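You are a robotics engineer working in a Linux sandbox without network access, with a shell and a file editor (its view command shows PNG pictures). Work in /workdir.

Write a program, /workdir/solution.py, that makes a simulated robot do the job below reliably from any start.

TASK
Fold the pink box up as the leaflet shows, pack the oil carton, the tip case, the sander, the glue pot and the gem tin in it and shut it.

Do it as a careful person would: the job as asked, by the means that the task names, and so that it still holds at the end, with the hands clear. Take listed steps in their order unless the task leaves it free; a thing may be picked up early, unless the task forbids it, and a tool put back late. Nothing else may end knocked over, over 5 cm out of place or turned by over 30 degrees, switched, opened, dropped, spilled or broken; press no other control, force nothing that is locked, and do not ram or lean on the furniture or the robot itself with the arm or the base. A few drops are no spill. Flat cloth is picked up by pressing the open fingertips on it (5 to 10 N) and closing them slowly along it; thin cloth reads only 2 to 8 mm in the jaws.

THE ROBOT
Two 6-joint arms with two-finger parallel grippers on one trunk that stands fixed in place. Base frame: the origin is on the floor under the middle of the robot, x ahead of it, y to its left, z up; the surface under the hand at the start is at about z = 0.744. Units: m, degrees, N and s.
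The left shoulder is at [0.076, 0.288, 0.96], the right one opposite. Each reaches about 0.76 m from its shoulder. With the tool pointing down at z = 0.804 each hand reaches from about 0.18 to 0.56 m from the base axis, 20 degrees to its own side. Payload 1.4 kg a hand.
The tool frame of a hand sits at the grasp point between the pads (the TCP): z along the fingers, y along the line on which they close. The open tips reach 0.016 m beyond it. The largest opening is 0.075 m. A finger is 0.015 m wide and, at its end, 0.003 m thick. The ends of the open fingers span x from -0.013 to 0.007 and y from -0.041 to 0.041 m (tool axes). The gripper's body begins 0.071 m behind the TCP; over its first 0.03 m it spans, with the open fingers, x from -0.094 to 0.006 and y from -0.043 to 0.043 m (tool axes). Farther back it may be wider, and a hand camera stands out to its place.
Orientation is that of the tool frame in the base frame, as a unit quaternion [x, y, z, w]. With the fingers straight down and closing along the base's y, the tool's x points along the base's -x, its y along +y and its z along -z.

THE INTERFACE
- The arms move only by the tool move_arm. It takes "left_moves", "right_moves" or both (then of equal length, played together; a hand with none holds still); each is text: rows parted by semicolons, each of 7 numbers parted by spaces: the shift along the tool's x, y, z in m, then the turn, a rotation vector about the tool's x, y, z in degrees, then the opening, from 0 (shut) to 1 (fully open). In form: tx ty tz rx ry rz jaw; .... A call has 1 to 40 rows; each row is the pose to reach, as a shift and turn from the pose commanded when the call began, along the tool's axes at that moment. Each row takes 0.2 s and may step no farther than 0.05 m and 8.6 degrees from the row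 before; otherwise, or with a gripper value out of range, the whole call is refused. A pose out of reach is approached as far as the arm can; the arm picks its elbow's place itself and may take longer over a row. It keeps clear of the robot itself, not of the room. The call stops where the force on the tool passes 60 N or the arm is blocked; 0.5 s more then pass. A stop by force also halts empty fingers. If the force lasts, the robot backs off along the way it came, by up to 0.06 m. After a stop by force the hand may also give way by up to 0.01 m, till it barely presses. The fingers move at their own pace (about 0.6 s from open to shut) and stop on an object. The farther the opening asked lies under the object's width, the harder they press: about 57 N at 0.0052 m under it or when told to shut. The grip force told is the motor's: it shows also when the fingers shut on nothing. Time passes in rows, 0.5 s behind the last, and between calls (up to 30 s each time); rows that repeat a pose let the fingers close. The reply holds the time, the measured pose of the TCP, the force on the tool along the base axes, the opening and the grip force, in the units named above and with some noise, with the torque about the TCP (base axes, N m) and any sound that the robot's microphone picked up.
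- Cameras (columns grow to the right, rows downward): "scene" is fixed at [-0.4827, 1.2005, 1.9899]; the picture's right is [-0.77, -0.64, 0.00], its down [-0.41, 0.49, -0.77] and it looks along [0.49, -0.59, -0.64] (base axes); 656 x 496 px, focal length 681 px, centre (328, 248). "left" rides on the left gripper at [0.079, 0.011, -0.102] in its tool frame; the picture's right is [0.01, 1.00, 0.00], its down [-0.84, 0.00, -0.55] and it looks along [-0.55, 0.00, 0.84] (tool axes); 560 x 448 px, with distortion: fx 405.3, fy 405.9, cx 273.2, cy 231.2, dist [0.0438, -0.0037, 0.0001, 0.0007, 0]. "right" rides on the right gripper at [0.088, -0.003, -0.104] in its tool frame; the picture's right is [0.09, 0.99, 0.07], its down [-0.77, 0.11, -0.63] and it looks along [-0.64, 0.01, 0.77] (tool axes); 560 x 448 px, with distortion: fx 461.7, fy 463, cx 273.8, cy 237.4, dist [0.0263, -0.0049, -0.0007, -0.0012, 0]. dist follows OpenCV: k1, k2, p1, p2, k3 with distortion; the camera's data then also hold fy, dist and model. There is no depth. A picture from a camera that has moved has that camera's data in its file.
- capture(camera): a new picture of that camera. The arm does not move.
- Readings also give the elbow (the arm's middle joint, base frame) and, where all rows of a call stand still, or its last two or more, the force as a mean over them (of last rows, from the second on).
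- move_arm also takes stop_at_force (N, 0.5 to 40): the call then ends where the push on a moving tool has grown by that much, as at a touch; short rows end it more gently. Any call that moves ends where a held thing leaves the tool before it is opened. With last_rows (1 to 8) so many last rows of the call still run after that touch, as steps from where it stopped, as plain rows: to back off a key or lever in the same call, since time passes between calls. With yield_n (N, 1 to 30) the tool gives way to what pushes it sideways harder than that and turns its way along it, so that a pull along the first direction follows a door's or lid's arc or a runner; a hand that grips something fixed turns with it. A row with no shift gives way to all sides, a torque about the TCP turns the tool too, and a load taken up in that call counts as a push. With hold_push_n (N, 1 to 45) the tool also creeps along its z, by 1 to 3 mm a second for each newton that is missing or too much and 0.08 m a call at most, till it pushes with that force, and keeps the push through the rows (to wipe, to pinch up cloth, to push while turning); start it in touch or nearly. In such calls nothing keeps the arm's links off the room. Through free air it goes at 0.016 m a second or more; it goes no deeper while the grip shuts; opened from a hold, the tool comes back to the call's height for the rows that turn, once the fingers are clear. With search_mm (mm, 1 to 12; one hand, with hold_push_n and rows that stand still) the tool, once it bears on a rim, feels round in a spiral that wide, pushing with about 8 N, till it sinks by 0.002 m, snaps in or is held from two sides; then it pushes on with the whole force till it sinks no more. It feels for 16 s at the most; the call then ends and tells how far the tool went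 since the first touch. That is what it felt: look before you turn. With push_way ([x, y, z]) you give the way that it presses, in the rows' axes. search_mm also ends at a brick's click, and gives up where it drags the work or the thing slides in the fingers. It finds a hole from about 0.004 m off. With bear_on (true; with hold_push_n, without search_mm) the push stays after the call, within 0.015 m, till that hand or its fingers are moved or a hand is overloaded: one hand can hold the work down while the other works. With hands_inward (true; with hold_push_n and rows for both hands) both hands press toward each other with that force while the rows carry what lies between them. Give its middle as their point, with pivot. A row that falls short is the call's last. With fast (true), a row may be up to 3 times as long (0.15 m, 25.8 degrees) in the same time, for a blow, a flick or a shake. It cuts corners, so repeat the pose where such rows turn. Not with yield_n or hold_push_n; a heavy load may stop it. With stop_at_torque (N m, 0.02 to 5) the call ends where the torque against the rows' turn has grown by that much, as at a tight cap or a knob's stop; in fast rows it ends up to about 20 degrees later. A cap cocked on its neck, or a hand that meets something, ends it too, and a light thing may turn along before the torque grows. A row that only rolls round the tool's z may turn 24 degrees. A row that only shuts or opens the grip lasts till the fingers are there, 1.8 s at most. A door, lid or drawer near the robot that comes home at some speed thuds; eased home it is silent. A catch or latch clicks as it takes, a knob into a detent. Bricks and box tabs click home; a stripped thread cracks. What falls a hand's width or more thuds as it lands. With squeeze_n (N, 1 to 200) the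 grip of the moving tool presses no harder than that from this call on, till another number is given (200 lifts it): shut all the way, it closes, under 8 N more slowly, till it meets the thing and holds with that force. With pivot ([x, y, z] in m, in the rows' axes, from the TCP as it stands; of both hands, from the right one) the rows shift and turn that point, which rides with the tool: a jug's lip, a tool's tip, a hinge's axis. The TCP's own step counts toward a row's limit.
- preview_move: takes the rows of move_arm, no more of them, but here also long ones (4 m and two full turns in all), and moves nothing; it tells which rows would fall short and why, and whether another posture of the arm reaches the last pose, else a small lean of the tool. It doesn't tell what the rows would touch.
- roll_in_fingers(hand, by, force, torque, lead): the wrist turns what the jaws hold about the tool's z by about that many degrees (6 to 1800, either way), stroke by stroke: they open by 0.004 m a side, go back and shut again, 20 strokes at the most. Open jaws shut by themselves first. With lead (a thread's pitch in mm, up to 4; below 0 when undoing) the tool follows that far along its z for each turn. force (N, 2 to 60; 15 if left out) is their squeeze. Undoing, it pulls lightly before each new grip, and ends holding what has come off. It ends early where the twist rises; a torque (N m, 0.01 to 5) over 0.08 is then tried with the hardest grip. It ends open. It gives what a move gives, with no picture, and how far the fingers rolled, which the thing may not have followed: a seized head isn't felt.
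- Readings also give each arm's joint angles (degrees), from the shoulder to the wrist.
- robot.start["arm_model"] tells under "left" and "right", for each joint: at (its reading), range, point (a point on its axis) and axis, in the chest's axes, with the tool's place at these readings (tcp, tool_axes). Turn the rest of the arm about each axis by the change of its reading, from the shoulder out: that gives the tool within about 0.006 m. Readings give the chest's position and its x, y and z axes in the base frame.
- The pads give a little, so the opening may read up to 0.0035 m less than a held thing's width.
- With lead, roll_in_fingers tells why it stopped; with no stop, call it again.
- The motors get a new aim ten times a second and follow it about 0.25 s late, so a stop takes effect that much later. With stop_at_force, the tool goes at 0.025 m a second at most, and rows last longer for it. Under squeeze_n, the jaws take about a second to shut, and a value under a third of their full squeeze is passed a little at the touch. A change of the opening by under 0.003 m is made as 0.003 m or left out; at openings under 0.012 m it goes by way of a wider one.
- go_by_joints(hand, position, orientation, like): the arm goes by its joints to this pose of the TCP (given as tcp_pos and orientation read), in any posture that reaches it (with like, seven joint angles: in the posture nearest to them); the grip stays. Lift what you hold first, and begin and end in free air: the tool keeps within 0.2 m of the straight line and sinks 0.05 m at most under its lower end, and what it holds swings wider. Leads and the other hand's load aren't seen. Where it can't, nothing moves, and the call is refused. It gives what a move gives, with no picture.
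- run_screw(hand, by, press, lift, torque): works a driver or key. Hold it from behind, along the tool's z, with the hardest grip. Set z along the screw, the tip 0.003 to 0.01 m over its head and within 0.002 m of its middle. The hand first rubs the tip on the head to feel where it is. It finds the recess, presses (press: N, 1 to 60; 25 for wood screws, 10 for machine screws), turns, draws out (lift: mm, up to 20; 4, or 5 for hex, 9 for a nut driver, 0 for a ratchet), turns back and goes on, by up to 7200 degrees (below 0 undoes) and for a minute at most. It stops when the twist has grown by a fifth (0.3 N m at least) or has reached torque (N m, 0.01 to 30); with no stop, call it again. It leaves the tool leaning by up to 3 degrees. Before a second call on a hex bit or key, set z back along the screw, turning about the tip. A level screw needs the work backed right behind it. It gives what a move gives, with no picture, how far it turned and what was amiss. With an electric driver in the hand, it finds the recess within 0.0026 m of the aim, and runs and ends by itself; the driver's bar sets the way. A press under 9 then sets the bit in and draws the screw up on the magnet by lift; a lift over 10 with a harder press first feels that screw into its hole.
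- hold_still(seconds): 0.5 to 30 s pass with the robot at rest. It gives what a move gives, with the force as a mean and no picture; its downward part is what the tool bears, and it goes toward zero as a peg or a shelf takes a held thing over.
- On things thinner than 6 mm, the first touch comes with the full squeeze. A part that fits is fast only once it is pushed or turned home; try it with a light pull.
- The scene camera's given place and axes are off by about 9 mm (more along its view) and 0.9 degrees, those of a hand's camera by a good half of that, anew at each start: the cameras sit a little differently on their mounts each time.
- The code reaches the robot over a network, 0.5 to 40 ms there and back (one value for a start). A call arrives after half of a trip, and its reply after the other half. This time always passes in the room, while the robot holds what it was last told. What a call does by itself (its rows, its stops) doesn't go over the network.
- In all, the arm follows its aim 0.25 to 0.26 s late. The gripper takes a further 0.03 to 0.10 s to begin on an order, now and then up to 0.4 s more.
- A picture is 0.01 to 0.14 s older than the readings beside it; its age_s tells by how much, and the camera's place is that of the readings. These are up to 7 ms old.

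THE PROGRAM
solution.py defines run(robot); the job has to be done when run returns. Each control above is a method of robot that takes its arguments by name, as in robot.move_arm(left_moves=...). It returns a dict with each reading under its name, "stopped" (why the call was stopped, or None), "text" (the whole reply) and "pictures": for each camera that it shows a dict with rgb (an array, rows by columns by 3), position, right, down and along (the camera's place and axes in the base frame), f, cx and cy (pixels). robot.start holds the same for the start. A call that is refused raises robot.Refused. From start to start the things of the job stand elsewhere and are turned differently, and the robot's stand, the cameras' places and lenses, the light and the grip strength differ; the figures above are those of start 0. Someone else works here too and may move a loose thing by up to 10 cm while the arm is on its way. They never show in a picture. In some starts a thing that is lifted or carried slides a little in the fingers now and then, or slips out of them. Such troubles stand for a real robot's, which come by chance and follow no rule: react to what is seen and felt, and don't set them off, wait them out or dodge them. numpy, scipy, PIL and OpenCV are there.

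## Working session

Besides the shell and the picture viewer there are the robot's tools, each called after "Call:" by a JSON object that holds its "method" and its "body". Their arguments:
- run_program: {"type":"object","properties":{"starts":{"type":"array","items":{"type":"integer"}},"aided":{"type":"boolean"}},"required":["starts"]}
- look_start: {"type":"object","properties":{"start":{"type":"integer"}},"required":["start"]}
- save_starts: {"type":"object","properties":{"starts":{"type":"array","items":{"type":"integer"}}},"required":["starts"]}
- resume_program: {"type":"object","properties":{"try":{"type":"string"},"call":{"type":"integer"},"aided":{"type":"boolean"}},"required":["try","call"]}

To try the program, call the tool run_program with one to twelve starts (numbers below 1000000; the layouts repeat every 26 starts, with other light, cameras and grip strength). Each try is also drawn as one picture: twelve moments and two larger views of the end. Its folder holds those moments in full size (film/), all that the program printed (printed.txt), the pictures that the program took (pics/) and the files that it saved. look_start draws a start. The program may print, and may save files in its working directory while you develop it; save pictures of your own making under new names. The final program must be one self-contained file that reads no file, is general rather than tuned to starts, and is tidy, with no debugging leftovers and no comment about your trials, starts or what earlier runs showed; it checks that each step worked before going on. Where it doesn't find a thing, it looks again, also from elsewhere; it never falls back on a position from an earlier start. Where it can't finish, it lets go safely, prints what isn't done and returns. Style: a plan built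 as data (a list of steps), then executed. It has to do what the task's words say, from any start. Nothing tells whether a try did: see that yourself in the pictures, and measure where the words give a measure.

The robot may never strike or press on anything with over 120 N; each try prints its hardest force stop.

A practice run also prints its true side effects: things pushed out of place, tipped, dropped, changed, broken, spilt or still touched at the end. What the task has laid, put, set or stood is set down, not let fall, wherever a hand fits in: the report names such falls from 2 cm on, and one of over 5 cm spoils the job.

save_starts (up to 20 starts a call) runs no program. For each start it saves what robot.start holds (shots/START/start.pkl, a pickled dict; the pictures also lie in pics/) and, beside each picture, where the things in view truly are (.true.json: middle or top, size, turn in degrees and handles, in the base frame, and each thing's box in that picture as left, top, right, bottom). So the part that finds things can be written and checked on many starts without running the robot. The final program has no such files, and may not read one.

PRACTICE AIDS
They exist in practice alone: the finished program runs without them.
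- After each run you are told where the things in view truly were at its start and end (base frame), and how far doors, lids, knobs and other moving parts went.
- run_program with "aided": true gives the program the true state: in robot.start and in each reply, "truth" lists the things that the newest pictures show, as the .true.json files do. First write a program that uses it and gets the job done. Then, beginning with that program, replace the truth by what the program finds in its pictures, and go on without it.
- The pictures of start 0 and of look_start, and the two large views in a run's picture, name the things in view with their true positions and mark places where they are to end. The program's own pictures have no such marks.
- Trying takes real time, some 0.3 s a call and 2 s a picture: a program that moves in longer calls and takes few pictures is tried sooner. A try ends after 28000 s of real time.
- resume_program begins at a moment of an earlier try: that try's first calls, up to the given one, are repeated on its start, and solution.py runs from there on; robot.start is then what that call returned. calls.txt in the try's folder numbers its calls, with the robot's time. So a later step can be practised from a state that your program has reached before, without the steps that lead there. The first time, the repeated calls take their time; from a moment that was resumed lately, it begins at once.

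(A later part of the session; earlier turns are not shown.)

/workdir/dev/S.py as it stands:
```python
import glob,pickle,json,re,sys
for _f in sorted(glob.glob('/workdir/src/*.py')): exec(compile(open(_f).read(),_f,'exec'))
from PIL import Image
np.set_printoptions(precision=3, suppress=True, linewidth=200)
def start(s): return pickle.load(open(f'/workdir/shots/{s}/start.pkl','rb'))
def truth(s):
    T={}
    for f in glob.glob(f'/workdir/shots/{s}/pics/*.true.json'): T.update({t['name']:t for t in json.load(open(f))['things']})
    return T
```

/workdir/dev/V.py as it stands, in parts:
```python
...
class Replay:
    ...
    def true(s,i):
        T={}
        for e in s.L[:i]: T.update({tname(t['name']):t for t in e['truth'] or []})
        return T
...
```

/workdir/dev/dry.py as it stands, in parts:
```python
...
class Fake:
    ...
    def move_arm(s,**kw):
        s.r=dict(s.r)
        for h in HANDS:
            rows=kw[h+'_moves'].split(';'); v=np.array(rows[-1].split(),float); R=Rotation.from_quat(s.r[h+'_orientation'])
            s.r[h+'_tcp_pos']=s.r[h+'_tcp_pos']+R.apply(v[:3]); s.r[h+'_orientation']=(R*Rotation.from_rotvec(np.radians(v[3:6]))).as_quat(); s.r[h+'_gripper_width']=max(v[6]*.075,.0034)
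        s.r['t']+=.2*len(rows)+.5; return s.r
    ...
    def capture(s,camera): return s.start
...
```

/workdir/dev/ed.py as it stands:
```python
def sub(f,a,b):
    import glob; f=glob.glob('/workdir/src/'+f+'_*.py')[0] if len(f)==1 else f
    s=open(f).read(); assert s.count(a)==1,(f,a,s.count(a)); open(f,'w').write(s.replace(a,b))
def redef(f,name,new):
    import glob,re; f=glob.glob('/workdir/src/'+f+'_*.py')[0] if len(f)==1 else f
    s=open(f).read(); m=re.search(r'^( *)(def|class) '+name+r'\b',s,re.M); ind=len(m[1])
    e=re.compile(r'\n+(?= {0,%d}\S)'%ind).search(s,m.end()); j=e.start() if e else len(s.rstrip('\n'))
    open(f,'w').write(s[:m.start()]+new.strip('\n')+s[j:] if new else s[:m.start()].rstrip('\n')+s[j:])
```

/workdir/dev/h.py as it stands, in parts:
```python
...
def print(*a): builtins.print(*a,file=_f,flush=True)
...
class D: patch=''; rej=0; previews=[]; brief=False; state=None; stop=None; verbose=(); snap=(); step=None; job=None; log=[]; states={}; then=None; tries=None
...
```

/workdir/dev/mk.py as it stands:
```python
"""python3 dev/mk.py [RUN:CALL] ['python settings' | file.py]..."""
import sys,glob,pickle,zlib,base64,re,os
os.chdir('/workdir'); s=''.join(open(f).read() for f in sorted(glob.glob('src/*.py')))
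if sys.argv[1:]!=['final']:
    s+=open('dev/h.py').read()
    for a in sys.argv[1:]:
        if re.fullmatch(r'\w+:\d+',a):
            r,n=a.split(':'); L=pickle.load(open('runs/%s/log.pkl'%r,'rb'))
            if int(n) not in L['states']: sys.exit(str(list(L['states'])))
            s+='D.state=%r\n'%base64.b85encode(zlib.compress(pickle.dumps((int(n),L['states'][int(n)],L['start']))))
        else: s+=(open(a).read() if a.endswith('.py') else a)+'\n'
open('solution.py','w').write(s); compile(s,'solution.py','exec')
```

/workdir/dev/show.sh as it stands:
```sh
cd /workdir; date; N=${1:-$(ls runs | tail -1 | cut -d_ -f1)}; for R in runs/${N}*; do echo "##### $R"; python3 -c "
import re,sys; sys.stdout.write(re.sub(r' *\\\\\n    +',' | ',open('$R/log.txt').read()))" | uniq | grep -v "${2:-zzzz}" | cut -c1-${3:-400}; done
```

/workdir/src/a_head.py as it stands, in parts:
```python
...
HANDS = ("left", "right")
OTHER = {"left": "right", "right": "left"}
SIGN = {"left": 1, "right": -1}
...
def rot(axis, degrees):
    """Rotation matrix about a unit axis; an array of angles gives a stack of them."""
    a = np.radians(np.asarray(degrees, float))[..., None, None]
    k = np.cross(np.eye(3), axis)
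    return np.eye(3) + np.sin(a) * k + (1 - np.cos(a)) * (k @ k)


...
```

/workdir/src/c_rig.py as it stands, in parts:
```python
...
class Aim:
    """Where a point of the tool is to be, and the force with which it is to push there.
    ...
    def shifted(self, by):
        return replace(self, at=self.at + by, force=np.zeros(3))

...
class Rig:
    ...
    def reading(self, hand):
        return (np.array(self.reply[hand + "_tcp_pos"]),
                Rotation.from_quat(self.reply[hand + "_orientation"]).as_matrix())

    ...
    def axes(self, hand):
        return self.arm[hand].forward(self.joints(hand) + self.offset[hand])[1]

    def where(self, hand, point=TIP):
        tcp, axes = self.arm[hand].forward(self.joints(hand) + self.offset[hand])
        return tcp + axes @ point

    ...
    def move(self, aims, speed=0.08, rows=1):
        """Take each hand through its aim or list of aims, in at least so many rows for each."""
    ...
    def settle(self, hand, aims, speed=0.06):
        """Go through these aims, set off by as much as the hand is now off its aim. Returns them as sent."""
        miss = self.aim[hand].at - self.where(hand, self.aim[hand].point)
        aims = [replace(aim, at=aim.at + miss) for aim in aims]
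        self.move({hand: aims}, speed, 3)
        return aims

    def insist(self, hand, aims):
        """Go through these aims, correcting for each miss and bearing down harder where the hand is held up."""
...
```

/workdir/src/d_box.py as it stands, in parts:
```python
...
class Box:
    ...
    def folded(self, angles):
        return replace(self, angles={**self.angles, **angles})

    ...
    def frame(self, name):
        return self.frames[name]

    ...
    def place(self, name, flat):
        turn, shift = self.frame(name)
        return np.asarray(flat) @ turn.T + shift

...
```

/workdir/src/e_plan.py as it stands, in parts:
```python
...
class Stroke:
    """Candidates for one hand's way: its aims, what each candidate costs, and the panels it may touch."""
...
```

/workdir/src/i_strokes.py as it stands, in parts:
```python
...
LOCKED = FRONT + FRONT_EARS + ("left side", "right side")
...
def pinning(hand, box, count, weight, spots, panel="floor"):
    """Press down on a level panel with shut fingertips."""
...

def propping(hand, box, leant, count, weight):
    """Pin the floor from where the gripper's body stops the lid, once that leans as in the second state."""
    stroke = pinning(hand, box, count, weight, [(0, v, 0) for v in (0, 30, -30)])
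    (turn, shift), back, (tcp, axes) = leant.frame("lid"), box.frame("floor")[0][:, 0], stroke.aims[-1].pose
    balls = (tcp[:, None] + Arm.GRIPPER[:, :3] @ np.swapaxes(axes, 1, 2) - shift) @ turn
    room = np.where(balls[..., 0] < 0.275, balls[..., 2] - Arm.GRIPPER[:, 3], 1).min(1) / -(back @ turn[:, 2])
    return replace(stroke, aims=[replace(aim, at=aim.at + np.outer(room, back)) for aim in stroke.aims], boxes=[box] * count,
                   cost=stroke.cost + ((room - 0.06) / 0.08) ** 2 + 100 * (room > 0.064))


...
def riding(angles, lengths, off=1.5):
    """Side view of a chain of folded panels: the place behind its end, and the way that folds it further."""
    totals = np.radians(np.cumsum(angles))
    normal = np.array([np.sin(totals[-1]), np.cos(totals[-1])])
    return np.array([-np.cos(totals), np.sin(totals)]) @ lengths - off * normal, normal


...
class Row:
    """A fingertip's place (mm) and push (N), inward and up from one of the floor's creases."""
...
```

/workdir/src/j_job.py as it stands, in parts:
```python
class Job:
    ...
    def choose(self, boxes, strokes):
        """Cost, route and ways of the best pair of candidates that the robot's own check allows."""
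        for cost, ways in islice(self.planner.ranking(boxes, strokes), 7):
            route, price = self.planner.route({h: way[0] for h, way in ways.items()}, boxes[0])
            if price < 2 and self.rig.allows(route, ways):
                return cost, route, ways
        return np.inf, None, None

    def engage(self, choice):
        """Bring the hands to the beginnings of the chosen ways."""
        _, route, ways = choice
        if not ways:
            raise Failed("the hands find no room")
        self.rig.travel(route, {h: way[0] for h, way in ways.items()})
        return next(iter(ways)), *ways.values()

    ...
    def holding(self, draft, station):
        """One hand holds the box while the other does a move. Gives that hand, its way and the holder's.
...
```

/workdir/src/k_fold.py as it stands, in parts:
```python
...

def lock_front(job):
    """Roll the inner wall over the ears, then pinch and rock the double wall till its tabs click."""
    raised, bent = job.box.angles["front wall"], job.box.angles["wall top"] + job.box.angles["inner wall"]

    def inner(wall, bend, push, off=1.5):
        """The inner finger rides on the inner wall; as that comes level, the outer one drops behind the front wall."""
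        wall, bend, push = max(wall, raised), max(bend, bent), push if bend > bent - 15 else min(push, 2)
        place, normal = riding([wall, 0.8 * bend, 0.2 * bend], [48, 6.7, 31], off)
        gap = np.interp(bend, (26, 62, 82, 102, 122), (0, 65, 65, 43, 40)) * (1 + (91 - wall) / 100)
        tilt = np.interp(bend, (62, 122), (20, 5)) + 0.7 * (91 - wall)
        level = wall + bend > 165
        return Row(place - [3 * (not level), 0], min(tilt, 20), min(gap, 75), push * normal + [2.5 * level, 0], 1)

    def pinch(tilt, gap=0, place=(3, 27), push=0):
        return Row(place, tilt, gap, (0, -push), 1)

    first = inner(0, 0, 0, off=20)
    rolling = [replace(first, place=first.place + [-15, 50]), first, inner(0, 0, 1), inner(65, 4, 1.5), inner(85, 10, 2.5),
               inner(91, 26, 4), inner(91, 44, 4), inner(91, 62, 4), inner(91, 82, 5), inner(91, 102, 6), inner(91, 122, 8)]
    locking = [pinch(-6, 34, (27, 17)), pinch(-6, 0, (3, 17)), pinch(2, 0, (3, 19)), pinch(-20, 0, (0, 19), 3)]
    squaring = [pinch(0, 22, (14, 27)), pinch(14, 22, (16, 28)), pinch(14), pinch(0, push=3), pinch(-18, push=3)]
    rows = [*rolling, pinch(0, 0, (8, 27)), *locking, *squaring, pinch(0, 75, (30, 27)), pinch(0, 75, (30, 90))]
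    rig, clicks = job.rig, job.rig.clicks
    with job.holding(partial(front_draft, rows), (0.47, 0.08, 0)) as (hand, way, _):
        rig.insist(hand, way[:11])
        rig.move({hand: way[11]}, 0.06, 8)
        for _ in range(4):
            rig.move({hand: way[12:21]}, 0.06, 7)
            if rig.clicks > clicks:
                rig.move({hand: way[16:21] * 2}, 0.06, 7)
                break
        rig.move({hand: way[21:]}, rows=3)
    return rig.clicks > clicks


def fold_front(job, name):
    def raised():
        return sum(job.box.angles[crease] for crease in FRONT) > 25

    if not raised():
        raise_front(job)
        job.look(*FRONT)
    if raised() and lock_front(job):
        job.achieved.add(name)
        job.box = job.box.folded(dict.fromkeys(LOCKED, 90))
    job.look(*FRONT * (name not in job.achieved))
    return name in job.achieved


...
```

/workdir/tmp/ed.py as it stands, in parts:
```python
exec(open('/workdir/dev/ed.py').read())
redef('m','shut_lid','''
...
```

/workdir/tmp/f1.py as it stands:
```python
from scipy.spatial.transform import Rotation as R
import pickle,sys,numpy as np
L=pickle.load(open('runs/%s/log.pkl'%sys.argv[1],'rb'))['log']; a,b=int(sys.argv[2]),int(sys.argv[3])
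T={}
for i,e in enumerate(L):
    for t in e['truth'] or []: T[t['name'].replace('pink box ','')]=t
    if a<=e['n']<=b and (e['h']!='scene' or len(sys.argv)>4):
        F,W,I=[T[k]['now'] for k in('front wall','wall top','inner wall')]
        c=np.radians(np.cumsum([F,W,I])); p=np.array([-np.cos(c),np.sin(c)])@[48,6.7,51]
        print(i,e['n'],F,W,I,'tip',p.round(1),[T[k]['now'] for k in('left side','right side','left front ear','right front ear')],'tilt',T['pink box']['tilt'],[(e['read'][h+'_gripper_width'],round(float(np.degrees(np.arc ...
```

```bash
cd /workdir && grep -E '^ *(58[0-3])' runs/104_start28/calls.txt | cut -c1-80; cat > solution.py <<'E'
def run(robot):
    f=open('log.txt','w')
    for sq in (30,20,14,10,7):
        r=robot.move_arm(right_moves=";".join(["0 0 0 0 0 0 0"]*6),squeeze_n=sq)
        T={t['name'][9:]:t.get('now') for t in robot.capture(camera='scene')['truth']}
        print(sq,[r[k] for k in('right_grip_force','right_gripper_width','left_grip_force')],'click' in r['text'],[T.get(k) for k in('front wall','wall top','inner wall','right side')],file=f,flush=True)
    robot.capture(camera='left'); robot.capture(camera='right')
E
```

```text
580 622.0 s capture
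581 624.0 s move_arm
582 624.0 s capture
583 626.0 s move_arm
```

Call:
{"method": "resume_program", "body": {"try": "104_start28", "call": 582, "aided": true}}

```text
start 28: the program ran to its end; ended at 633 s after 12 calls; force stops 0; side effects: starter box front is still touched; starter box inner is still touched; starter box left side is still touched; picture: runs/105_start28/film.png
truly, at the start (base frame, m): pink box middle [0.451, 0.2, 0.741], turned -82.0 degrees; oil carton middle [0.339, -0.073, 0.757], turned -93.0 degrees; pink box inside top [0.452, 0.2, 0.742], turned -82.0 degrees; tip case middle [0.419, -0.074, 0.756], turned -98.0 degrees; sander middle [0.466, -0.109, 0.757], turned 50.0 degrees; glue pot middle [0.517, -0.117, 0.757], turned -18.0 degrees; gem tin middle [0.552, -0.155, 0.757], turned -85.0 degrees; pink box inner wall middle [0.297, 0.179, 0.741], turned to -0.0 degrees (shut 90.0, open 0.0); pink box wall top middle [0.324, 0.183, 0.741], turned to -0.0 degrees (shut 90.0, open 0.0); pink box right front ear middle [0.365, 0.067, 0.741], turned to -0.0 degrees (shut 90.0, open 0.0); pink box front wall middle [0.351, 0.187, 0.741], turned to -0.0 degrees (shut 90.0, open 0.0); pink box right side middle [0.467, 0.08, 0.741], turned to 0.0 degrees (shut 90.0, open 0.0); pink box left front ear middle [0.333, 0.306, 0.741], turned to -0.0 degrees (shut 90.0, open 0.0); pink box left side middle [0.435, 0.32, 0.741], turned to 0.0 degrees (shut 90.0, open 0.0); kit goods board middle [0.461, -0.094, 0.744], turned 76.0 degrees; pink box right back ear middle [0.566, 0.094, 0.741], turned to 0.0 degrees (shut 90.0, open 0.0)
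truly, at the end (base frame, m): pink box middle [0.469, 0.119, 0.741], turned -88.0 degrees; pink box inside top [0.471, 0.119, 0.742], turned -88.0 degrees; pink box left side middle [0.465, 0.215, 0.765], turned to 90.3 degrees (shut 90.0, open 0.0); pink box inner wall middle [0.399, 0.116, 0.769], turned to 119.9 degrees (shut 90.0, open 0.0); pink box front wall middle [0.393, 0.116, 0.765], turned to 90.5 degrees (shut 90.0, open 0.0); pink box wall top middle [0.396, 0.116, 0.791], turned to 57.9 degrees (shut 90.0, open 0.0); pink box right front ear middle [0.399, 0.048, 0.766], turned to 90.0 degrees (shut 90.0, open 0.0); pink box left back ear middle [0.539, 0.191, 0.765], turned to 91.8 degrees (shut 90.0, open 0.0); pink box right side middle [0.473, 0.022, 0.765], turned to 87.9 degrees (shut 90.0, open 0.0); pink box back wall middle [0.57, 0.123, 0.741], turned to 0.0 degrees (shut 90.0, open 0.0); pink box right back ear middle [0.544, 0.051, 0.766], turned to 91.7 degrees (shut 90.0, open 0.0); pink box left lid wing middle [0.664, 0.237, 0.741], turned to 1.3 degrees (shut 90.0, open 0.0); kit goods board middle [0.461, -0.094, 0.744], turned 76.0 degrees; pink box lid middle [0.665, 0.127, 0.741], turned to -0.0 degrees (shut 90.0, open 0.0); pink box right lid wing middle [0.673, 0.017, 0.741], turned to 0.0 degrees (shut 90.0, open 0.0); pink box lid flap middle [0.756, 0.13, 0.741], turned to 0.0 degrees (shut 90.0, open 0.0)
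truly, parts that move: pink box inner wall turns from 90 (shut) to 0 (open) degrees: -0 at the start, -0 to 122.5 on the way, 119.9 at the end; pink box wall top turns from 90 (shut) to 0 (open) degrees: -0 at the start, -0 to 67.6 on the way, 57.9 at the end; pink box right front ear turns from 90 (shut) to 0 (open) degrees: -0 at the start, -0 to 109.3 on the way, 90 at the end; pink box front wall turns from 90 (shut) to 0 (open) degrees: -0 at the start, -0 to 91 on the way, 90.5 at the end; pink box right side turns from 90 (shut) to 0 (open) degrees: 0 at the start, 0 to 92.2 on the way, 87.9 at the end; pink box left front ear turns from 90 (shut) to 0 (open) degrees: -0 at the start, -0 to 101.9 on the way, 90 at the end; pink box left side turns from 90 (shut) to 0 (open) degrees: 0 at the start, 0 to 91.2 on the way, 90.3 at the end; pink box right back ear turns from 90 (shut) to 0 (open) degrees: 0 at the start, 0 to 91.7 on the way, 91.7 at the end
```

```bash
cd /workdir && bash dev/show.sh "" zzz 1500; ls runs/105_start28/pics | tail -4
```

```text
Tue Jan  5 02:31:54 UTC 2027
##### runs/105_start28
30 [33.2, 0.0088, 52.8] False [90.6, 57.5, 121.5, 87.7]
20 [22.9, 0.0092, 52.8] False [90.5, 57.6, 121.0, 87.8]
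14 [16.4, 0.0092, 53.6] False [90.5, 57.8, 120.7, 87.8]
10 [11.2, 0.0095, 52.9] False [90.5, 57.9, 120.3, 87.9]
7 [7.1, 0.0099, 52.8] False [90.5, 57.9, 119.9, 87.9]
643_left.json
643_left.png
644_right.json
644_right.png
```

```bash
cd /workdir && cat > tmp/x1.py <<'E'
D.stop="front wall"
def then(j):
    rig=j.rig; sp=rig.robot; rig.sent={h:rig.reading(h) for h in HANDS}; rig.aim={h:Aim(rig.where(h),rig.axes(h),0) for h in HANDS}
    D.move='x'; D.verbose=('x',); D.snap=('scene',)
    a=replace(rig.aim['left'],jaw=.4); b=a.shifted(.05*Z); c=Aim(j.box.place('floor',[-.072,.08,.052]),rot(X,-15)@a.axes,0)
    print(rig.axes('right'),rig.axes('left'))
    rig.move({'left':[a,b,c.shifted(.02*Z),c.shifted(.006*Z)]},rows=3)
    rig.settle('left',[replace(c,force=-f*Z) for f in (3,10,17,24,31,38,3)])
D.then=then
E
python3 dev/mk.py 104_start28:466 tmp/x1.py
```

```text
(no output)
```

Call:
{"method": "resume_program", "body": {"try": "104_start28", "call": 582, "aided": true}}

```text
start 28: the program ran to its end; ended at 639 s after 22 calls; force stops 0; side effects: starter box front is still touched; starter box inner is still touched; starter box left side is still touched; picture: runs/106_start28/film.png
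truly, at the start (base frame, m): pink box middle [0.451, 0.2, 0.741], turned -82.0 degrees; oil carton middle [0.339, -0.073, 0.757], turned -93.0 degrees; pink box inside top [0.452, 0.2, 0.742], turned -82.0 degrees; tip case middle [0.419, -0.074, 0.756], turned -98.0 degrees; sander middle [0.466, -0.109, 0.757], turned 50.0 degrees; glue pot middle [0.517, -0.117, 0.757], turned -18.0 degrees; gem tin middle [0.552, -0.155, 0.757], turned -85.0 degrees; pink box inner wall middle [0.297, 0.179, 0.741], turned to -0.0 degrees (shut 90.0, open 0.0); pink box wall top middle [0.324, 0.183, 0.741], turned to -0.0 degrees (shut 90.0, open 0.0); pink box right front ear middle [0.365, 0.067, 0.741], turned to -0.0 degrees (shut 90.0, open 0.0); pink box front wall middle [0.351, 0.187, 0.741], turned to -0.0 degrees (shut 90.0, open 0.0); pink box right side middle [0.467, 0.08, 0.741], turned to 0.0 degrees (shut 90.0, open 0.0); pink box left front ear middle [0.333, 0.306, 0.741], turned to -0.0 degrees (shut 90.0, open 0.0); pink box left side middle [0.435, 0.32, 0.741], turned to 0.0 degrees (shut 90.0, open 0.0); kit goods board middle [0.461, -0.094, 0.744], turned 76.0 degrees; pink box right back ear middle [0.566, 0.094, 0.741], turned to 0.0 degrees (shut 90.0, open 0.0)
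truly, at the end (base frame, m): pink box middle [0.459, 0.119, 0.746], turned -88.0 degrees; oil carton middle [0.339, -0.073, 0.757], turned -93.0 degrees; pink box inside top [0.46, 0.119, 0.748], turned -88.0 degrees; tip case middle [0.419, -0.074, 0.756], turned -98.0 degrees; pink box inner wall middle [0.387, 0.117, 0.771], turned to 119.8 degrees (shut 90.0, open 0.0); pink box front wall middle [0.382, 0.117, 0.767], turned to 90.5 degrees (shut 90.0, open 0.0); pink box wall top middle [0.384, 0.118, 0.793], turned to 59.7 degrees (shut 90.0, open 0.0); pink box left side middle [0.455, 0.217, 0.768], turned to 87.7 degrees (shut 90.0, open 0.0); pink box right front ear middle [0.387, 0.049, 0.77], turned to 90.0 degrees (shut 90.0, open 0.0); pink box right side middle [0.461, 0.022, 0.772], turned to 87.9 degrees (shut 90.0, open 0.0); pink box left back ear middle [0.528, 0.192, 0.772], turned to 90.7 degrees (shut 90.0, open 0.0); pink box right back ear middle [0.532, 0.052, 0.776], turned to 91.7 degrees (shut 90.0, open 0.0); pink box back wall middle [0.559, 0.122, 0.75], turned to -1.2 degrees (shut 90.0, open 0.0); kit goods board middle [0.461, -0.094, 0.744], turned 76.0 degrees; pink box left lid wing middle [0.655, 0.235, 0.749], turned to 1.3 degrees (shut 90.0, open 0.0); pink box lid middle [0.655, 0.125, 0.751], turned to -0.3 degrees (shut 90.0, open 0.0)
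truly, parts that move: pink box inner wall turns from 90 (shut) to 0 (open) degrees: -0 at the start, -0 to 121.8 on the way, 119.8 at the end; pink box wall top turns from 90 (shut) to 0 (open) degrees: -0 at the start, -0 to 61.8 on the way, 59.7 at the end; pink box right front ear turns from 90 (shut) to 0 (open) degrees: -0 at the start, -0 to 90 on the way, 90 at the end; pink box front wall turns from 90 (shut) to 0 (open) degrees: -0 at the start, -0 to 90.6 on the way, 90.5 at the end; pink box right side turns from 90 (shut) to 0 (open) degrees: 0 at the start, 0 to 88 on the way, 87.9 at the end; pink box left front ear turns from 90 (shut) to 0 (open) degrees: -0 at the start, -0 to -0 on the way, -0 at the end; pink box left side turns from 90 (shut) to 0 (open) degrees: 0 at the start, 0 to 90.5 on the way, 87.7 at the end; pink box right back ear turns from 90 (shut) to 0 (open) degrees: 0 at the start, 0 to 91.7 on the way, 91.7 at the end
```

```bash
cd /workdir && bash dev/show.sh "" zzz 1500
```

```text
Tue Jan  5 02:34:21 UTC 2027
##### runs/106_start28
== end #466 t624 cpu1
[[ 0.0367 -0.9992  0.0173]
 [-0.8537 -0.0224  0.5203]
 [-0.5195 -0.0338 -0.8538]] [[-0.9837 -0.0403 -0.1752]
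 [-0.0405  0.9992 -0.0024]
 [ 0.1751  0.0048 -0.9845]]
    468 l 10,97,15 e4,7,-14 g29.6 LS=90 RS=88 RFE=90 LBE=91 RBE=92 FW=90 WT=59 IW=121
    470 l 10,97,65 e2,3,-37 g29.6 
    472 l -72,80,72 e29,14,-40 g4.8 
    474 l -72,80,58 e28,14,-28 g4.4 
    476 l -100,66,80 e54,29,-47 g3.1 WT=62 IW=118
    478 l -100,66,80 e54,30,-49 g3.1 
    480 l -100,66,80 e55,30,-50 g2.7 
    482 l -100,66,80 e56,31,-51 g2.4 
    484 l -100,66,80 e56,31,-53 g2.4 
    486 l -100,66,80 e55,32,-56 g2.4 LS=88 WT=59
    488 l -100,66,80 e49,30,-49 g2.4 
    settle -28,-15,28 e 20,16,-21 \
== then #488
```

```bash
cd /workdir && cat src/e_plan.py
```

```text
@dataclass
class Stroke:
    """Candidates for one hand's way: its aims, what each candidate costs, and the panels it may touch."""

    hand: str
    aims: list
    cost: np.ndarray
    touches: tuple = ()
    margin: float = 0.0  # room to leave beyond the usual
    boxes: list = ()  # states of the box to keep clear of, in place of those of the move


def shortfall(room, wanted):
    """Penalty that is 0 with the wanted room, 1 with none, and grows fast beyond."""
    lack = np.maximum(1 - room / wanted, 0)
    return lack ** 2 + 4 * np.maximum(lack - 0.8, 0)


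class Planner:
    """Chooses poses and routes that keep the arms clear of each other, the box and the room."""

    BODY = [Block(np.eye(3), np.zeros(3), np.array(low), np.array(high)) for low, high in (
        ((-0.13, -0.4, 0.86), (0.14, 0.4, 0.93)), ((-0.08, -0.08, 0), (0.08, 0.08, 1.8)),
        ((0, 0.25, 0.92), (0.17, 0.35, 1.05)), ((0, -0.35, 0.92), (0.17, -0.25, 1.05)))]
    USABLE = 6.0  # highest cost of a way that may be taken
    WANTED = np.where(np.arange(len(Arm.RADII)) < Arm.FINGERS, 0.008, 0.02)

    def __init__(self, rig):
        self.rig, self.obstacles, self.table = rig, {}, TABLE
        self.random = np.random.default_rng(0)

    def clearance(self, balls, box, touches=()):
        """Free room around each ball."""
        room = balls[..., 2] - self.table
        for name in touches:
            room = np.minimum(room, (box.slab(name) if name in PANELS else self.obstacles[name]).distance(balls))
        if touches:
            room[..., Arm.RADII < 0.009] = 1
        for block in (*self.BODY, *(b for n, b in self.obstacles.items() if n not in touches),
                      *(box.slab(name) for name in PANELS if name not in touches)):
            room = np.minimum(room, block.distance(balls))
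        return room - Arm.RADII

    @staticmethod
    def gap(first, second):
        """Least room between two arms' balls."""
        big = (Arm.RADII > 0.007) | (Arm.RADII < 0.0035)
        a, b, radii = first[..., big, :], second[..., big, :], Arm.RADII[big]
        squares = (a * a).sum(-1)[..., None] + (b * b).sum(-1)[..., None, :] - 2 * a @ np.swapaxes(b, -1, -2)
        return (np.sqrt(np.abs(squares)) - radii[:, None] - radii).min((-1, -2))

    def rate(self, stroke, boxes, keep):
        """The best candidates of a stroke: index, cost, and the balls as they stand and as commanded."""
        arm = self.rig.arm[stroke.hand]
        q, room = map(np.array, zip(*(arm.inverse(*aim.pose) for aim in stroke.aims)))
        cost = stroke.cost + shortfall(room.min(0), 10) + (((q[0] - self.rig.joints(stroke.hand)) / 500) ** 2).sum(1)
        best = np.argsort(cost + 0.3 * self.random.random(len(cost)))[:np.clip((cost < cost.min() + 2).sum(), keep, 800)]
        cost, worst, balls = cost[best], 0, []
        for joints, aim, box in zip(q[:, best], (aim.pick(best) for aim in stroke.aims), stroke.boxes or boxes):
            led = joints + arm.strain(joints, aim.at, aim.force) - self.rig.offset[stroke.hand]
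            balls.append([arm.balls(joints, aim.jaw), arm.balls(led, aim.jaw) - arm.shift])
            ends = np.minimum(led - arm.limits[:, 0], arm.limits[:, 1] - led).min(-1)
            body = np.min([block.distance(balls[-1][1]) - Arm.RADII for block in self.BODY], (0, 2))
            near = shortfall(self.clearance(balls[-1][0], box, stroke.touches), self.WANTED + stroke.margin).max(-1)
            worst = np.maximum(worst, near + shortfall(ends, 4) + shortfall(body, 0.03))
        order = np.argsort(cost + worst)[:keep]
        return best[order], (cost + worst)[order], np.moveaxis(np.array(balls, np.float32), 2, 0)[order]

    def ranking(self, boxes, strokes):
        """Costs and ways of the usable pairs of two strokes' candidates, the best first."""
        index, cost, balls = self.rate(strokes[0], boxes, 12)
        if cost[0] > self.USABLE:
            return
        others, extra, beside = self.rate(strokes[1], boxes, 120)
        total, checked = cost[:, None] + extra + 0.15, set()
        while total.min() < self.USABLE:
            i, k = np.unravel_index(total.argmin(), total.shape)
            if i in checked:
                yield total[i, k], {s.hand: [aim.pick(n) for aim in s.aims] for s, n in zip(strokes, (index[i], others[k]))}
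                total[i] = total[:, k] = np.inf
            else:
                gaps = self.gap(balls[i], beside).min(1) - [0, 0.012]
                total[i] += shortfall(gaps, np.array([0.035, 0.018])).max(-1) - 0.15
                checked.add(i)

    def crowding(self, box, poses, front):
        """Penalty for the box at poses (x, y, heading) near other things or over the table's edge."""
        places = np.concatenate([poses[..., :2], np.full_like(poses[..., :1], box.origin[2])], -1)
        rim = (box.rim - box.origin) @ rot(Z, box.turn - poses[..., 2]) + places[..., None, :]
        room = np.min([block.distance(rim).min(-1) for block in self.obstacles.values()], 0)
        return shortfall(room, 0.03) + shortfall(poses[..., 0] - front - 0.04, 0.03)

    def path(self, box, goal, front):
        """States of the box on a free way over the table, and how much worse that is than its ends."""
        ends = np.array([[*b.origin[:2], b.turn] for b in (box, goal)])
        s = np.linspace(0, 1, 9)[:, None]
        bulges = np.c_[tuple(grid((0, -0.03, 0.03, -0.06), (0, -0.03, 0.03), (0, -12, 12)))]
        poses = ends[0] + s * (ends[1] - ends[0]) + 4 * s * (1 - s) * bulges[:, None]
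        bad = self.crowding(box, poses, front)
        price = bad.max(1) - bad[:, [0, -1]].max(1)
        best = np.argmin(price + np.abs(bulges) @ [2, 2, 0.005])
        return [box.moved(*pose) for pose in poses[best]], price[best]

    def stations(self, box, wish, front):
        """Free places for the box, spreading out from the wished one. It can be turned only by a standing side."""
        turns = range(-60, 81, 10) if box.standing else [box.turn]
        poses = np.c_[tuple(grid(np.arange(0.3, 0.53, 0.02), np.arange(0, 0.31, 0.02), turns))]
        bad, scale = self.crowding(box, poses, front), np.array([0.04, 0.07, 20])
        score = np.linalg.norm((poses - wish) / scale, axis=1) + 4 * bad + 100 * (bad > 0.7)
        for _ in range(16):
            best = np.argmin(score)
            if score[best] < 100 and self.path(box, box.moved(*poses[best]), front)[1] < 1.5:
                yield box.moved(*poses[best])
            score += 3 * np.exp(-(((poses - poses[best]) / scale) ** 2).sum(1))

    def route(self, aims, box):
        """Rows of joint angles that take the hands to these aims through free air."""
        rig = self.rig
        ends = np.array([[rig.arm[h].inverse(*a.get(h, rig.aim[h]).pose)[0] for h in HANDS] for a in ({}, aims)])
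        moving = np.array([[h in aims] for h in HANDS])

        def curve(bulges, count):
            s = np.linspace(0, 1, count)[:, None, None]
            bulge = (1 - s) * bulges[:, :1] + s * bulges[:, 1:]
            return ends[0] + s * (ends[1] - ends[0]) + 4 * s * (1 - s) * bulge

        def price(bulges):
            q = curve(bulges, 26)
            balls = [rig.arm[h].balls(q[:, :, k], max(rig.aim[h].jaw, aims.get(h, rig.aim[h]).jaw))
                     for k, h in enumerate(HANDS)]
            bad = shortfall(self.gap(*balls), 0.04)
            for k, h in enumerate(HANDS):
                if h in aims:
                    low, high = rig.arm[h].limits.T
                    bad += shortfall(np.minimum(q[:, :, k] - low, high - q[:, :, k]).min(-1), 5)
                    bad += shortfall(self.clearance(balls[k], box).min(-1), 0.025)
            return np.maximum(bad - bad[:, [0, -1]].max(1, keepdims=True), 0).sum(1)

        best, spread = np.zeros((1, 2, 2, 6)), 16
        for _ in range(6 if price(best)[0] > 0.02 else 0):
            tries = best + spread * moving * self.random.normal(size=(60, 2, 2, 6)) * np.linspace(0, 1, 60)[:, None, None, None]
            best, spread = tries[[np.argmin(price(tries) + (tries ** 2).sum((1, 2, 3)) / 2e4)]], spread * 0.8
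        fine = curve(best, 200)[0]
        way = np.r_[0, np.cumsum((np.abs(np.diff(fine, axis=0)) / [6, 7, 7, 8, 8, 8]).max((1, 2)))]
        eased = (1 - np.cos(np.linspace(0, np.pi, int(way[-1] * 1.2) + 4))) / 2
        return fine[np.minimum(np.searchsorted(way, eased * way[-1]), 199)], price(best)[0]
```

```bash
cd /workdir && cat > tmp/e1.py <<'E'
exec(open('/workdir/dev/ed.py').read())
s=open('/workdir/src/k_fold.py').read()
a=s.index('    locking = ['); b=s.index('def fold_front')
s=s[:a]+'''    rows = [*rolling, pinch(0, 0, (8, 27)), pinch(-10, 35, (27, 17)), pinch(-10, 0, (2, 19)), pinch(-1, 0, (3, 21)),
            pinch(0, 75, (30, 27)), pinch(0, 75, (30, 90))]
    clicks = job.rig.clicks
    with job.holding(partial(front_draft, rows), (0.47, 0.08, 0)) as (hand, way, _):
        job.rig.insist(hand, way[:11])
        job.rig.move({hand: way[11:-2]}, 0.06, 8)
    press_front(job, OTHER[hand])
    job.rig.move({hand: way[-2:]}, rows=3)
    return job.rig.clicks > clicks


def press_front(job, hand):
    """While the other hand pinches the double wall, press on its top with the fingertips' edge across it."""
    box, rig = job.box.folded(dict.fromkeys(LOCKED, 90)), job.rig
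    stroke = pinning(hand, box, 4, 35, [(-129.5, SIGN[hand] * v, 0) for v in (40, 60, 80)], "wall top")
    stroke = replace(stroke, cost=4 * stroke.cost + 3 * (stroke.aims[0].axes[..., 1] @ box.frame("floor")[0][:, 0]) ** 2, touches=LOCKED)
    _, way, _ = job.engage(job.choose([box] * 4, [stroke, staying(OTHER[hand], rig.aim[OTHER[hand]], 4, LOCKED)]))
    rig.move({hand: way[1].shifted(0.005 * Z)})
    rig.settle(hand, [way[2]] + [replace(way[3], force=-f * Z) for f in (10, 17, 24, 31, 38)])
    rig.move({hand: way[2::-1]})


'''+s[b:]
open('/workdir/src/k_fold.py','w').write(s)
sub('k','''    def pinch(tilt, gap=0, place=(3, 27), push=0):
        return Row(place, tilt, gap, (0, -push), 1)''','''    def pinch(tilt, gap, place):
        return Row(place, tilt, gap, finger=1)''')
sub('i','def propping(','''def staying(hand, aim, count, touches):
    return Stroke(hand, [replace(aim, at=aim.at[None], axes=aim.axes[None])] * count, np.zeros(1), touches)


def propping(''')
sub('e','moving = np.array([[h in aims] for h in HANDS])','moving = np.ptp(ends, axis=0).max(1, keepdims=True) > 0')
E
python3 tmp/e1.py; python3 dev/mk.py 104_start28:466 'D.verbose=("front",); D.brief=True; D.snap=("scene",); D.tries=1; D.stop="back wall"'
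```

```text
(no output)
```

Call:
{"method": "resume_program", "body": {"try": "102_start28", "call": 466, "aided": true}}

```text
start 28: the program ran to its end; ended at 621 s after 125 calls; force stops 0; side effects: none; picture: runs/107_start28/film.png
truly, at the start (base frame, m): pink box middle [0.451, 0.2, 0.741], turned -82.0 degrees; oil carton middle [0.339, -0.073, 0.757], turned -93.0 degrees; pink box inside top [0.452, 0.2, 0.742], turned -82.0 degrees; tip case middle [0.419, -0.074, 0.756], turned -98.0 degrees; sander middle [0.466, -0.109, 0.757], turned 50.0 degrees; glue pot middle [0.517, -0.117, 0.757], turned -18.0 degrees; gem tin middle [0.552, -0.155, 0.757], turned -85.0 degrees; pink box inner wall middle [0.297, 0.179, 0.741], turned to -0.0 degrees (shut 90.0, open 0.0); pink box wall top middle [0.324, 0.183, 0.741], turned to -0.0 degrees (shut 90.0, open 0.0); pink box right front ear middle [0.365, 0.067, 0.741], turned to -0.0 degrees (shut 90.0, open 0.0); pink box front wall middle [0.351, 0.187, 0.741], turned to -0.0 degrees (shut 90.0, open 0.0); pink box right side middle [0.467, 0.08, 0.741], turned to 0.0 degrees (shut 90.0, open 0.0); pink box left front ear middle [0.333, 0.306, 0.741], turned to -0.0 degrees (shut 90.0, open 0.0); pink box left side middle [0.435, 0.32, 0.741], turned to 0.0 degrees (shut 90.0, open 0.0); kit goods board middle [0.461, -0.094, 0.744], turned 76.0 degrees; pink box right back ear middle [0.566, 0.094, 0.741], turned to 0.0 degrees (shut 90.0, open 0.0)
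truly, at the end (base frame, m): pink box middle [0.471, 0.128, 0.741], turned -88.0 degrees; oil carton middle [0.339, -0.073, 0.757], turned -93.0 degrees; pink box inside top [0.473, 0.128, 0.742], turned -88.0 degrees; tip case middle [0.419, -0.074, 0.756], turned -98.0 degrees; sander middle [0.466, -0.109, 0.757], turned 50.0 degrees; glue pot middle [0.517, -0.117, 0.757], turned -18.0 degrees; pink box inner wall middle [0.387, 0.125, 0.794], turned to 77.7 degrees (shut 90.0, open 0.0); pink box wall top middle [0.365, 0.125, 0.782], turned to 28.8 degrees (shut 90.0, open 0.0); pink box right front ear middle [0.4, 0.056, 0.767], turned to 88.6 degrees (shut 90.0, open 0.0); pink box left front ear middle [0.396, 0.195, 0.767], turned to 88.7 degrees (shut 90.0, open 0.0); pink box front wall middle [0.38, 0.125, 0.76], turned to 52.6 degrees (shut 90.0, open 0.0); pink box right side middle [0.474, 0.029, 0.765], turned to 85.4 degrees (shut 90.0, open 0.0); pink box left side middle [0.469, 0.226, 0.765], turned to 85.1 degrees (shut 90.0, open 0.0); kit goods board middle [0.461, -0.094, 0.744], turned 76.0 degrees; pink box right back ear middle [0.546, 0.058, 0.767], turned to 91.7 degrees (shut 90.0, open 0.0); pink box left back ear middle [0.542, 0.201, 0.767], turned to 91.7 degrees (shut 90.0, open 0.0)
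truly, parts that move: pink box inner wall turns from 90 (shut) to 0 (open) degrees: -0 at the start, -0 to 132.5 on the way, 77.7 at the end; pink box wall top turns from 90 (shut) to 0 (open) degrees: -0 at the start, -0 to 49.6 on the way, 28.8 at the end; pink box right front ear turns from 90 (shut) to 0 (open) degrees: -0 at the start, -0 to 88.6 on the way, 88.6 at the end; pink box front wall turns from 90 (shut) to 0 (open) degrees: -0 at the start, -0 to 91 on the way, 52.6 at the end; pink box right side turns from 90 (shut) to 0 (open) degrees: 0 at the start, 0 to 92.2 on the way, 85.4 at the end; pink box left front ear turns from 90 (shut) to 0 (open) degrees: -0 at the start, -0 to 89.8 on the way, 88.7 at the end; pink box left side turns from 90 (shut) to 0 (open) degrees: 0 at the start, 0 to 90.7 on the way, 85.1 at the end; pink box right back ear turns from 90 (shut) to 0 (open) degrees: 0 at the start, 0 to 91.7 on the way, 91.7 at the end
```

```bash
cd /workdir && bash dev/show.sh "" zzz 1500 | tail -5
```

```text
     -1,1,-0 WT=25 | -2,1,5 | -1,1,3 WT=28 | -1,2,2 | -1,2,1 WT=32 IW=127 | -2,4,-1 | -4,3,-5 WT=37 IW=125 | settle 1,-1,0 e -3,3,-5 | 1,1,5 WT=43 IW=128 | -3,1,-1 | 0,1,1 WT=46 | 1,0,-2 LS=85 RS=85 FW=53 WT=29 IW=78 | -0,-0,-1  \
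  look v58 0.87 (465,127,2) d -6,-1,-0,-0.1 LS=85/85 WT=24/29 IW=85/78
GAVE UP front wall
     -0,0,0 | -0,0,0  \
== end #591 t620 cpu5
```

```bash
cd /workdir && python3 tmp/f1.py 107_start28 532 580 1 | sed -E 's/, [0-9.]+, [0-9.]+\] tilt/] tilt/'; python3 - <<'E'
import json
for t in json.load(open('/workdir/shots/2/pics/000_scene.true.json')):
    if any(k in t['name'] for k in('wall','front ear','side')): print(t['name'],t.get('size'))
E
python3 dev/V.py 107_start28 2 1 55 56
```

```text
32 532 86.5 22.1 95.2 tip [45.9 33.7] [90.1, 92.2] tilt 0 [(0.002, -8), (0.0425, 1)]
33 534 87.0 22.3 95.3 tip [46.1 33. ] [90.1, 92.2] tilt 0 [(0.002, -8), (0.0425, 1)]
34 536 87.7 22.4 95.6 tip [46.3 32.1] [90.1, 92.2] tilt 0 [(0.002, -8), (0.0422, 1)]
35 538 88.4 22.5 95.8 tip [46.6 31.3] [90.1, 92.2] tilt 0 [(0.002, -8), (0.0422, 1)]
36 540 91.0 0.3 118.8 tip [45.1 29.1] [90.0, 92.2] tilt 0 [(0.002, -8), (0.0374, 1)]
37 542 91.0 9.7 112.6 tip [44.7 26.6] [90.5, 92.2] tilt 0 [(0.002, -8), (0.0388, -8)]
38 544 91.0 7.6 117.4 tip [43.1 24.6] [90.7, 92.2] tilt 0 [(0.002, -8), (0.0337, -8)]
39 546 90.9 6.5 122.1 tip [41.  22.2] [90.7, 92.2] tilt 0 [(0.002, -8), (0.0241, -2)]
40 548 90.8 6.9 124.1 tip [39.6 20.6] [89.5, 92.2] tilt 1 [(0.0027, -8), (0.0221, -1)]
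41 550 90.8 8.1 126.5 tip [37.5 18.3] [89.4, 92.1] tilt 0 [(0.0337, -8), (0.0197, -1)]
42 552 90.7 10.5 130.5 tip [33.5 14.5] [89.6, 92.1] tilt 0 [(0.0337, -7), (0.0167, -2)]
43 556 90.7 25.1 131.2 tip [23.4  7.1] [89.9, 92.2] tilt 0 [(0.0, -3), (0.0119, -2)]
44 558 90.7 26.8 130.3 tip [23.   6.7] [89.9, 92.2] tilt 0 [(0.0, -3), (0.0119, -2)]
45 560 90.7 28.5 129.4 tip [22.5  6.4] [89.9, 92.2] tilt 0 [(0.0, -3), (0.0116, -2)]
46 562 90.7 30.1 128.5 tip [22.  6.] [89.9, 92.2] tilt 0 [(0.0, -3), (0.0116, -2)]
47 564 90.7 32.0 127.4 tip [21.6  5.7] [90.0, 92.2] tilt 0 [(0.0, -3), (0.0116, -2)]
48 566 90.7 34.4 126.1 tip [20.9  5.2] [90.0, 92.1] tilt 0 [(0.0, -3), (0.0112, -2)]
49 568 90.7 37.1 124.6 tip [20.1  4.7] [90.0, 92.1] tilt 0 [(0.0, -4), (0.0112, -2)]
50 570 90.7 42.9 128.4 tip [12.3  2.3] [90.2, 91.9] tilt 0 [(0.0, -3), (0.0088, -2)]
51 572 90.7 44.4 127.8 tip [11.6  2.1] [90.3, 91.9] tilt 0 [(0.0, -4), (0.0085, -2)]
52 574 90.7 46.3 127.1 tip [10.7  1.8] [90.4, 91.9] tilt 0 [(0.0, -3), (0.0085, -3)]
53 576 52.6 28.8 77.7 tip [17.5 63. ] [85.1, 85.4] tilt 0 [(0.0, -3), (0.0748, -3)]
54 578 52.6 28.8 77.7 tip [17.5 63. ] [85.1, 85.4] tilt 0 [(0.0, -3), (0.0748, -3)]Traceback (most recent call last):
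  File "<stdin>", line 3, in <module>
  File "<stdin>", line 3, in <genexpr>
TypeError: string indices must be integers, not 'str'
```

View /workdir/tmp/a.png

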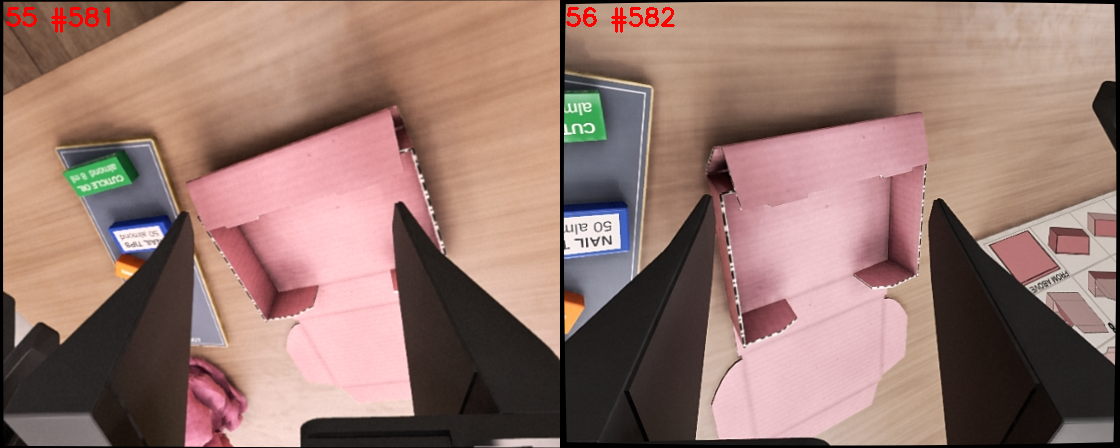

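```bash
cd /workdir && cat > tmp/e1.py <<'E'
exec(open('/workdir/dev/ed.py').read())
redef('k','lock_front','''
def lock_front(job):
    """Roll the inner wall over the ears, pinch the double wall and press it home till its tabs click."""
    raised, bent = job.box.angles["front wall"], job.box.angles["wall top"] + job.box.angles["inner wall"]

    def inner(wall, bend, push, off=1.5):
        """The inner finger rides on the inner wall; as that comes level, the outer one drops behind the front wall."""
        wall, bend = max(wall, raised), max(bend, bent)
        place, normal = riding([wall, 0.8 * bend, 0.2 * bend], [48, 6.7, 31], off)
        tilt, gap = (np.interp(bend, (26, 62, 82, 102, 122), values) for values in ((20, 20, 15, 10, 5), (0, 65, 65, 44, 41)))
        level = wall + bend > 165
        return Row(place - [3 * (not level), 0], tilt, gap, push * normal + [2 * level, 0], 1)

    def rising(wall, push, off=1.5):
        """An inner wall that is already bent would catch on the sides if it were pushed: then push the front wall."""
        place, normal = riding([max(wall, raised)], [36], off)
        return inner(wall, wall / 10, push, off) if bent < 60 else Row(place, 20, 75, 2 * push * normal)

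    def pinch(tilt, gap, place):
        return Row(place, tilt, gap, finger=1)

    first = rising(0, 0, off=22)
    rolling = [replace(first, place=first.place + [-15, 55]), first, rising(0, 1), rising(65, 1.5), rising(85, 2.5),
               *(inner(91, bend, push) for bend, push in ((26, 4), (44, 4), (62, 4), (82, 5), (102, 6)) if bend > bent - 10),
               inner(91, 122, 8)]
    rows = [*rolling, pinch(0, 0, (8, 27)), pinch(-10, 35, (27, 17)), pinch(-10, 0, (2, 19)), pinch(-1, 0, (3, 21)),
            pinch(0, 75, (30, 27)), pinch(0, 75, (30, 90))]
    clicks = job.rig.clicks
    with job.holding(partial(front_draft, rows), (0.47, 0.08, 0)) as (hand, way, _):
        job.rig.insist(hand, way[:-6])
        job.rig.move({hand: way[-6:-2]}, 0.06, 8)
    press_front(job, OTHER[hand])
    job.rig.move({hand: way[-2:]}, rows=3)
    return job.rig.clicks > clicks
''')
E
python3 tmp/e1.py; python3 dev/mk.py 099_start28:311 'D.verbose=("front",); D.brief=True; D.snap=("scene",); D.tries=1; D.stop="back wall"'
```

```text
(no output)
```

Call:
{"method": "resume_program", "body": {"try": "099_start28", "call": 311, "aided": true}}

```text
start 28: the program ran to its end; ended at 535 s after 125 calls; force stops 0; side effects: none; picture: runs/108_start28/film.png
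truly, at the start (base frame, m): pink box middle [0.451, 0.2, 0.741], turned -82.0 degrees; oil carton middle [0.339, -0.073, 0.757], turned -93.0 degrees; pink box inside top [0.452, 0.2, 0.742], turned -82.0 degrees; tip case middle [0.419, -0.074, 0.756], turned -98.0 degrees; sander middle [0.466, -0.109, 0.757], turned 50.0 degrees; glue pot middle [0.517, -0.117, 0.757], turned -18.0 degrees; gem tin middle [0.552, -0.155, 0.757], turned -85.0 degrees; pink box inner wall middle [0.297, 0.179, 0.741], turned to -0.0 degrees (shut 90.0, open 0.0); pink box wall top middle [0.324, 0.183, 0.741], turned to -0.0 degrees (shut 90.0, open 0.0); pink box right front ear middle [0.365, 0.067, 0.741], turned to -0.0 degrees (shut 90.0, open 0.0); pink box front wall middle [0.351, 0.187, 0.741], turned to -0.0 degrees (shut 90.0, open 0.0); pink box right side middle [0.467, 0.08, 0.741], turned to 0.0 degrees (shut 90.0, open 0.0); pink box left front ear middle [0.333, 0.306, 0.741], turned to -0.0 degrees (shut 90.0, open 0.0); pink box left side middle [0.435, 0.32, 0.741], turned to 0.0 degrees (shut 90.0, open 0.0); kit goods board middle [0.461, -0.094, 0.744], turned 76.0 degrees; pink box right back ear middle [0.566, 0.094, 0.741], turned to 0.0 degrees (shut 90.0, open 0.0)
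truly, at the end (base frame, m): pink box middle [0.462, 0.12, 0.741], turned -89.0 degrees; oil carton middle [0.339, -0.073, 0.757], turned -93.0 degrees; pink box inside top [0.463, 0.12, 0.742], turned -89.0 degrees; tip case middle [0.419, -0.074, 0.756], turned -98.0 degrees; sander middle [0.466, -0.109, 0.757], turned 50.0 degrees; glue pot middle [0.517, -0.117, 0.757], turned -18.0 degrees; gem tin middle [0.552, -0.155, 0.757], turned -85.0 degrees; pink box wall top middle [0.358, 0.118, 0.783], turned to 50.9 degrees (shut 90.0, open 0.0); pink box inner wall middle [0.382, 0.118, 0.79], turned to 66.9 degrees (shut 90.0, open 0.0); pink box left front ear middle [0.386, 0.187, 0.766], turned to 87.2 degrees (shut 90.0, open 0.0); pink box right front ear middle [0.388, 0.05, 0.766], turned to 86.6 degrees (shut 90.0, open 0.0); pink box front wall middle [0.371, 0.118, 0.76], turned to 53.7 degrees (shut 90.0, open 0.0); pink box left side middle [0.46, 0.217, 0.765], turned to 87.4 degrees (shut 90.0, open 0.0); pink box right side middle [0.464, 0.022, 0.765], turned to 87.5 degrees (shut 90.0, open 0.0); pink box left back ear middle [0.533, 0.191, 0.766], turned to 91.7 degrees (shut 90.0, open 0.0); kit goods board middle [0.461, -0.094, 0.744], turned 76.0 degrees
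truly, parts that move: pink box inner wall turns from 90 (shut) to 0 (open) degrees: -0 at the start, -0 to 119.4 on the way, 66.9 at the end; pink box wall top turns from 90 (shut) to 0 (open) degrees: -0 at the start, -0 to 96.9 on the way, 50.9 at the end; pink box right front ear turns from 90 (shut) to 0 (open) degrees: -0 at the start, -0 to 92.4 on the way, 86.6 at the end; pink box front wall turns from 90 (shut) to 0 (open) degrees: -0 at the start, -0 to 90.6 on the way, 53.7 at the end; pink box right side turns from 90 (shut) to 0 (open) degrees: 0 at the start, 0 to 91.7 on the way, 87.5 at the end; pink box left front ear turns from 90 (shut) to 0 (open) degrees: -0 at the start, -0 to 99.3 on the way, 87.2 at the end; pink box left side turns from 90 (shut) to 0 (open) degrees: 0 at the start, 0 to 90.7 on the way, 87.4 at the end; pink box right back ear turns from 90 (shut) to 0 (open) degrees: 0 at the start, 0 to 91.9 on the way, 91.7 at the end
```

```bash
cd /workdir && bash dev/show.sh "" zzz 1500 | tail -n +7
```

```text
  glance v6 0.67 (460,116,1) d -6,2,-0,-0.2 LS=90/89 RS=86/85 LFE=98/97 RFE=93/92 LBE=94/92 RBE=91/92 FW=42/22 WT=0/34
     0,-1,-1 RS=85 | 0,-2,-2 | 3,-0,1 FW=30 | 0,-1,1 FW=45 WT=43 IW=3 | 4,-1,1 FW=61 WT=55 IW=5 | 8,-1,-1 FW=78 | 13,-2,0 | 14,-3,2 | 13,-3,2 WT=62 | 16,-4,3 | 17,-5,3 WT=65 IW=8 | 16,-5,2 | 16,-5,1 | 13,-5,2 WT=73 | 14,-4,2 | 15,-5,-1 FW=86 WT=84 | 17,-5,-1 | 17,-6,-1 | 16,-6,-1 | 16,-6,-0 | 9,-5,4 RS=91 FW=89 WT=88 IW=12 | 9,-4,5 | 7,-3,10 WT=83 IW=26 | 7,-2,15 IW=31 | -6,-8,-13 LFE=92 WT=97 IW=60 | -10,-12,-22 IW=54 | -14,-15,-30 | -18,-17,-30 | -18,-17,-30 | -18,-17,-30 | 1,-6,-14 WT=78 IW=89 | 2,-4,-0 WT=82 IW=72 | 2,-4,3 WT=67 IW=113 | -0,-3,1 WT=60 IW=119 | -1,2,-4 | -1,1,-2 | -1,-0,1 | -1,1,-1 | -3,2,2 |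 -3,2,1 | -3,2,-1 | -3,2,-1 | -3,3,-3 | -6,5,-8 | settle 1,-1,1 e -5,4,-6 | -1,1,3 | -4,0,-0 | 0,0,0 | -1,-1,-2 RS=88 LFE=87 FW=54 WT=51 IW=67 | 0,-2,-0  \
  look v58 0.89 (455,119,1) d -7,-1,-0,0.2 LS=87/87 LFE=97/87 RFE=93/87 FW=52/54 WT=62/51 IW=53/67
GAVE UP front wall
     -0,-0,1 RFE=87 | -0,-0,1  \
== end #436 t535 cpu5
```

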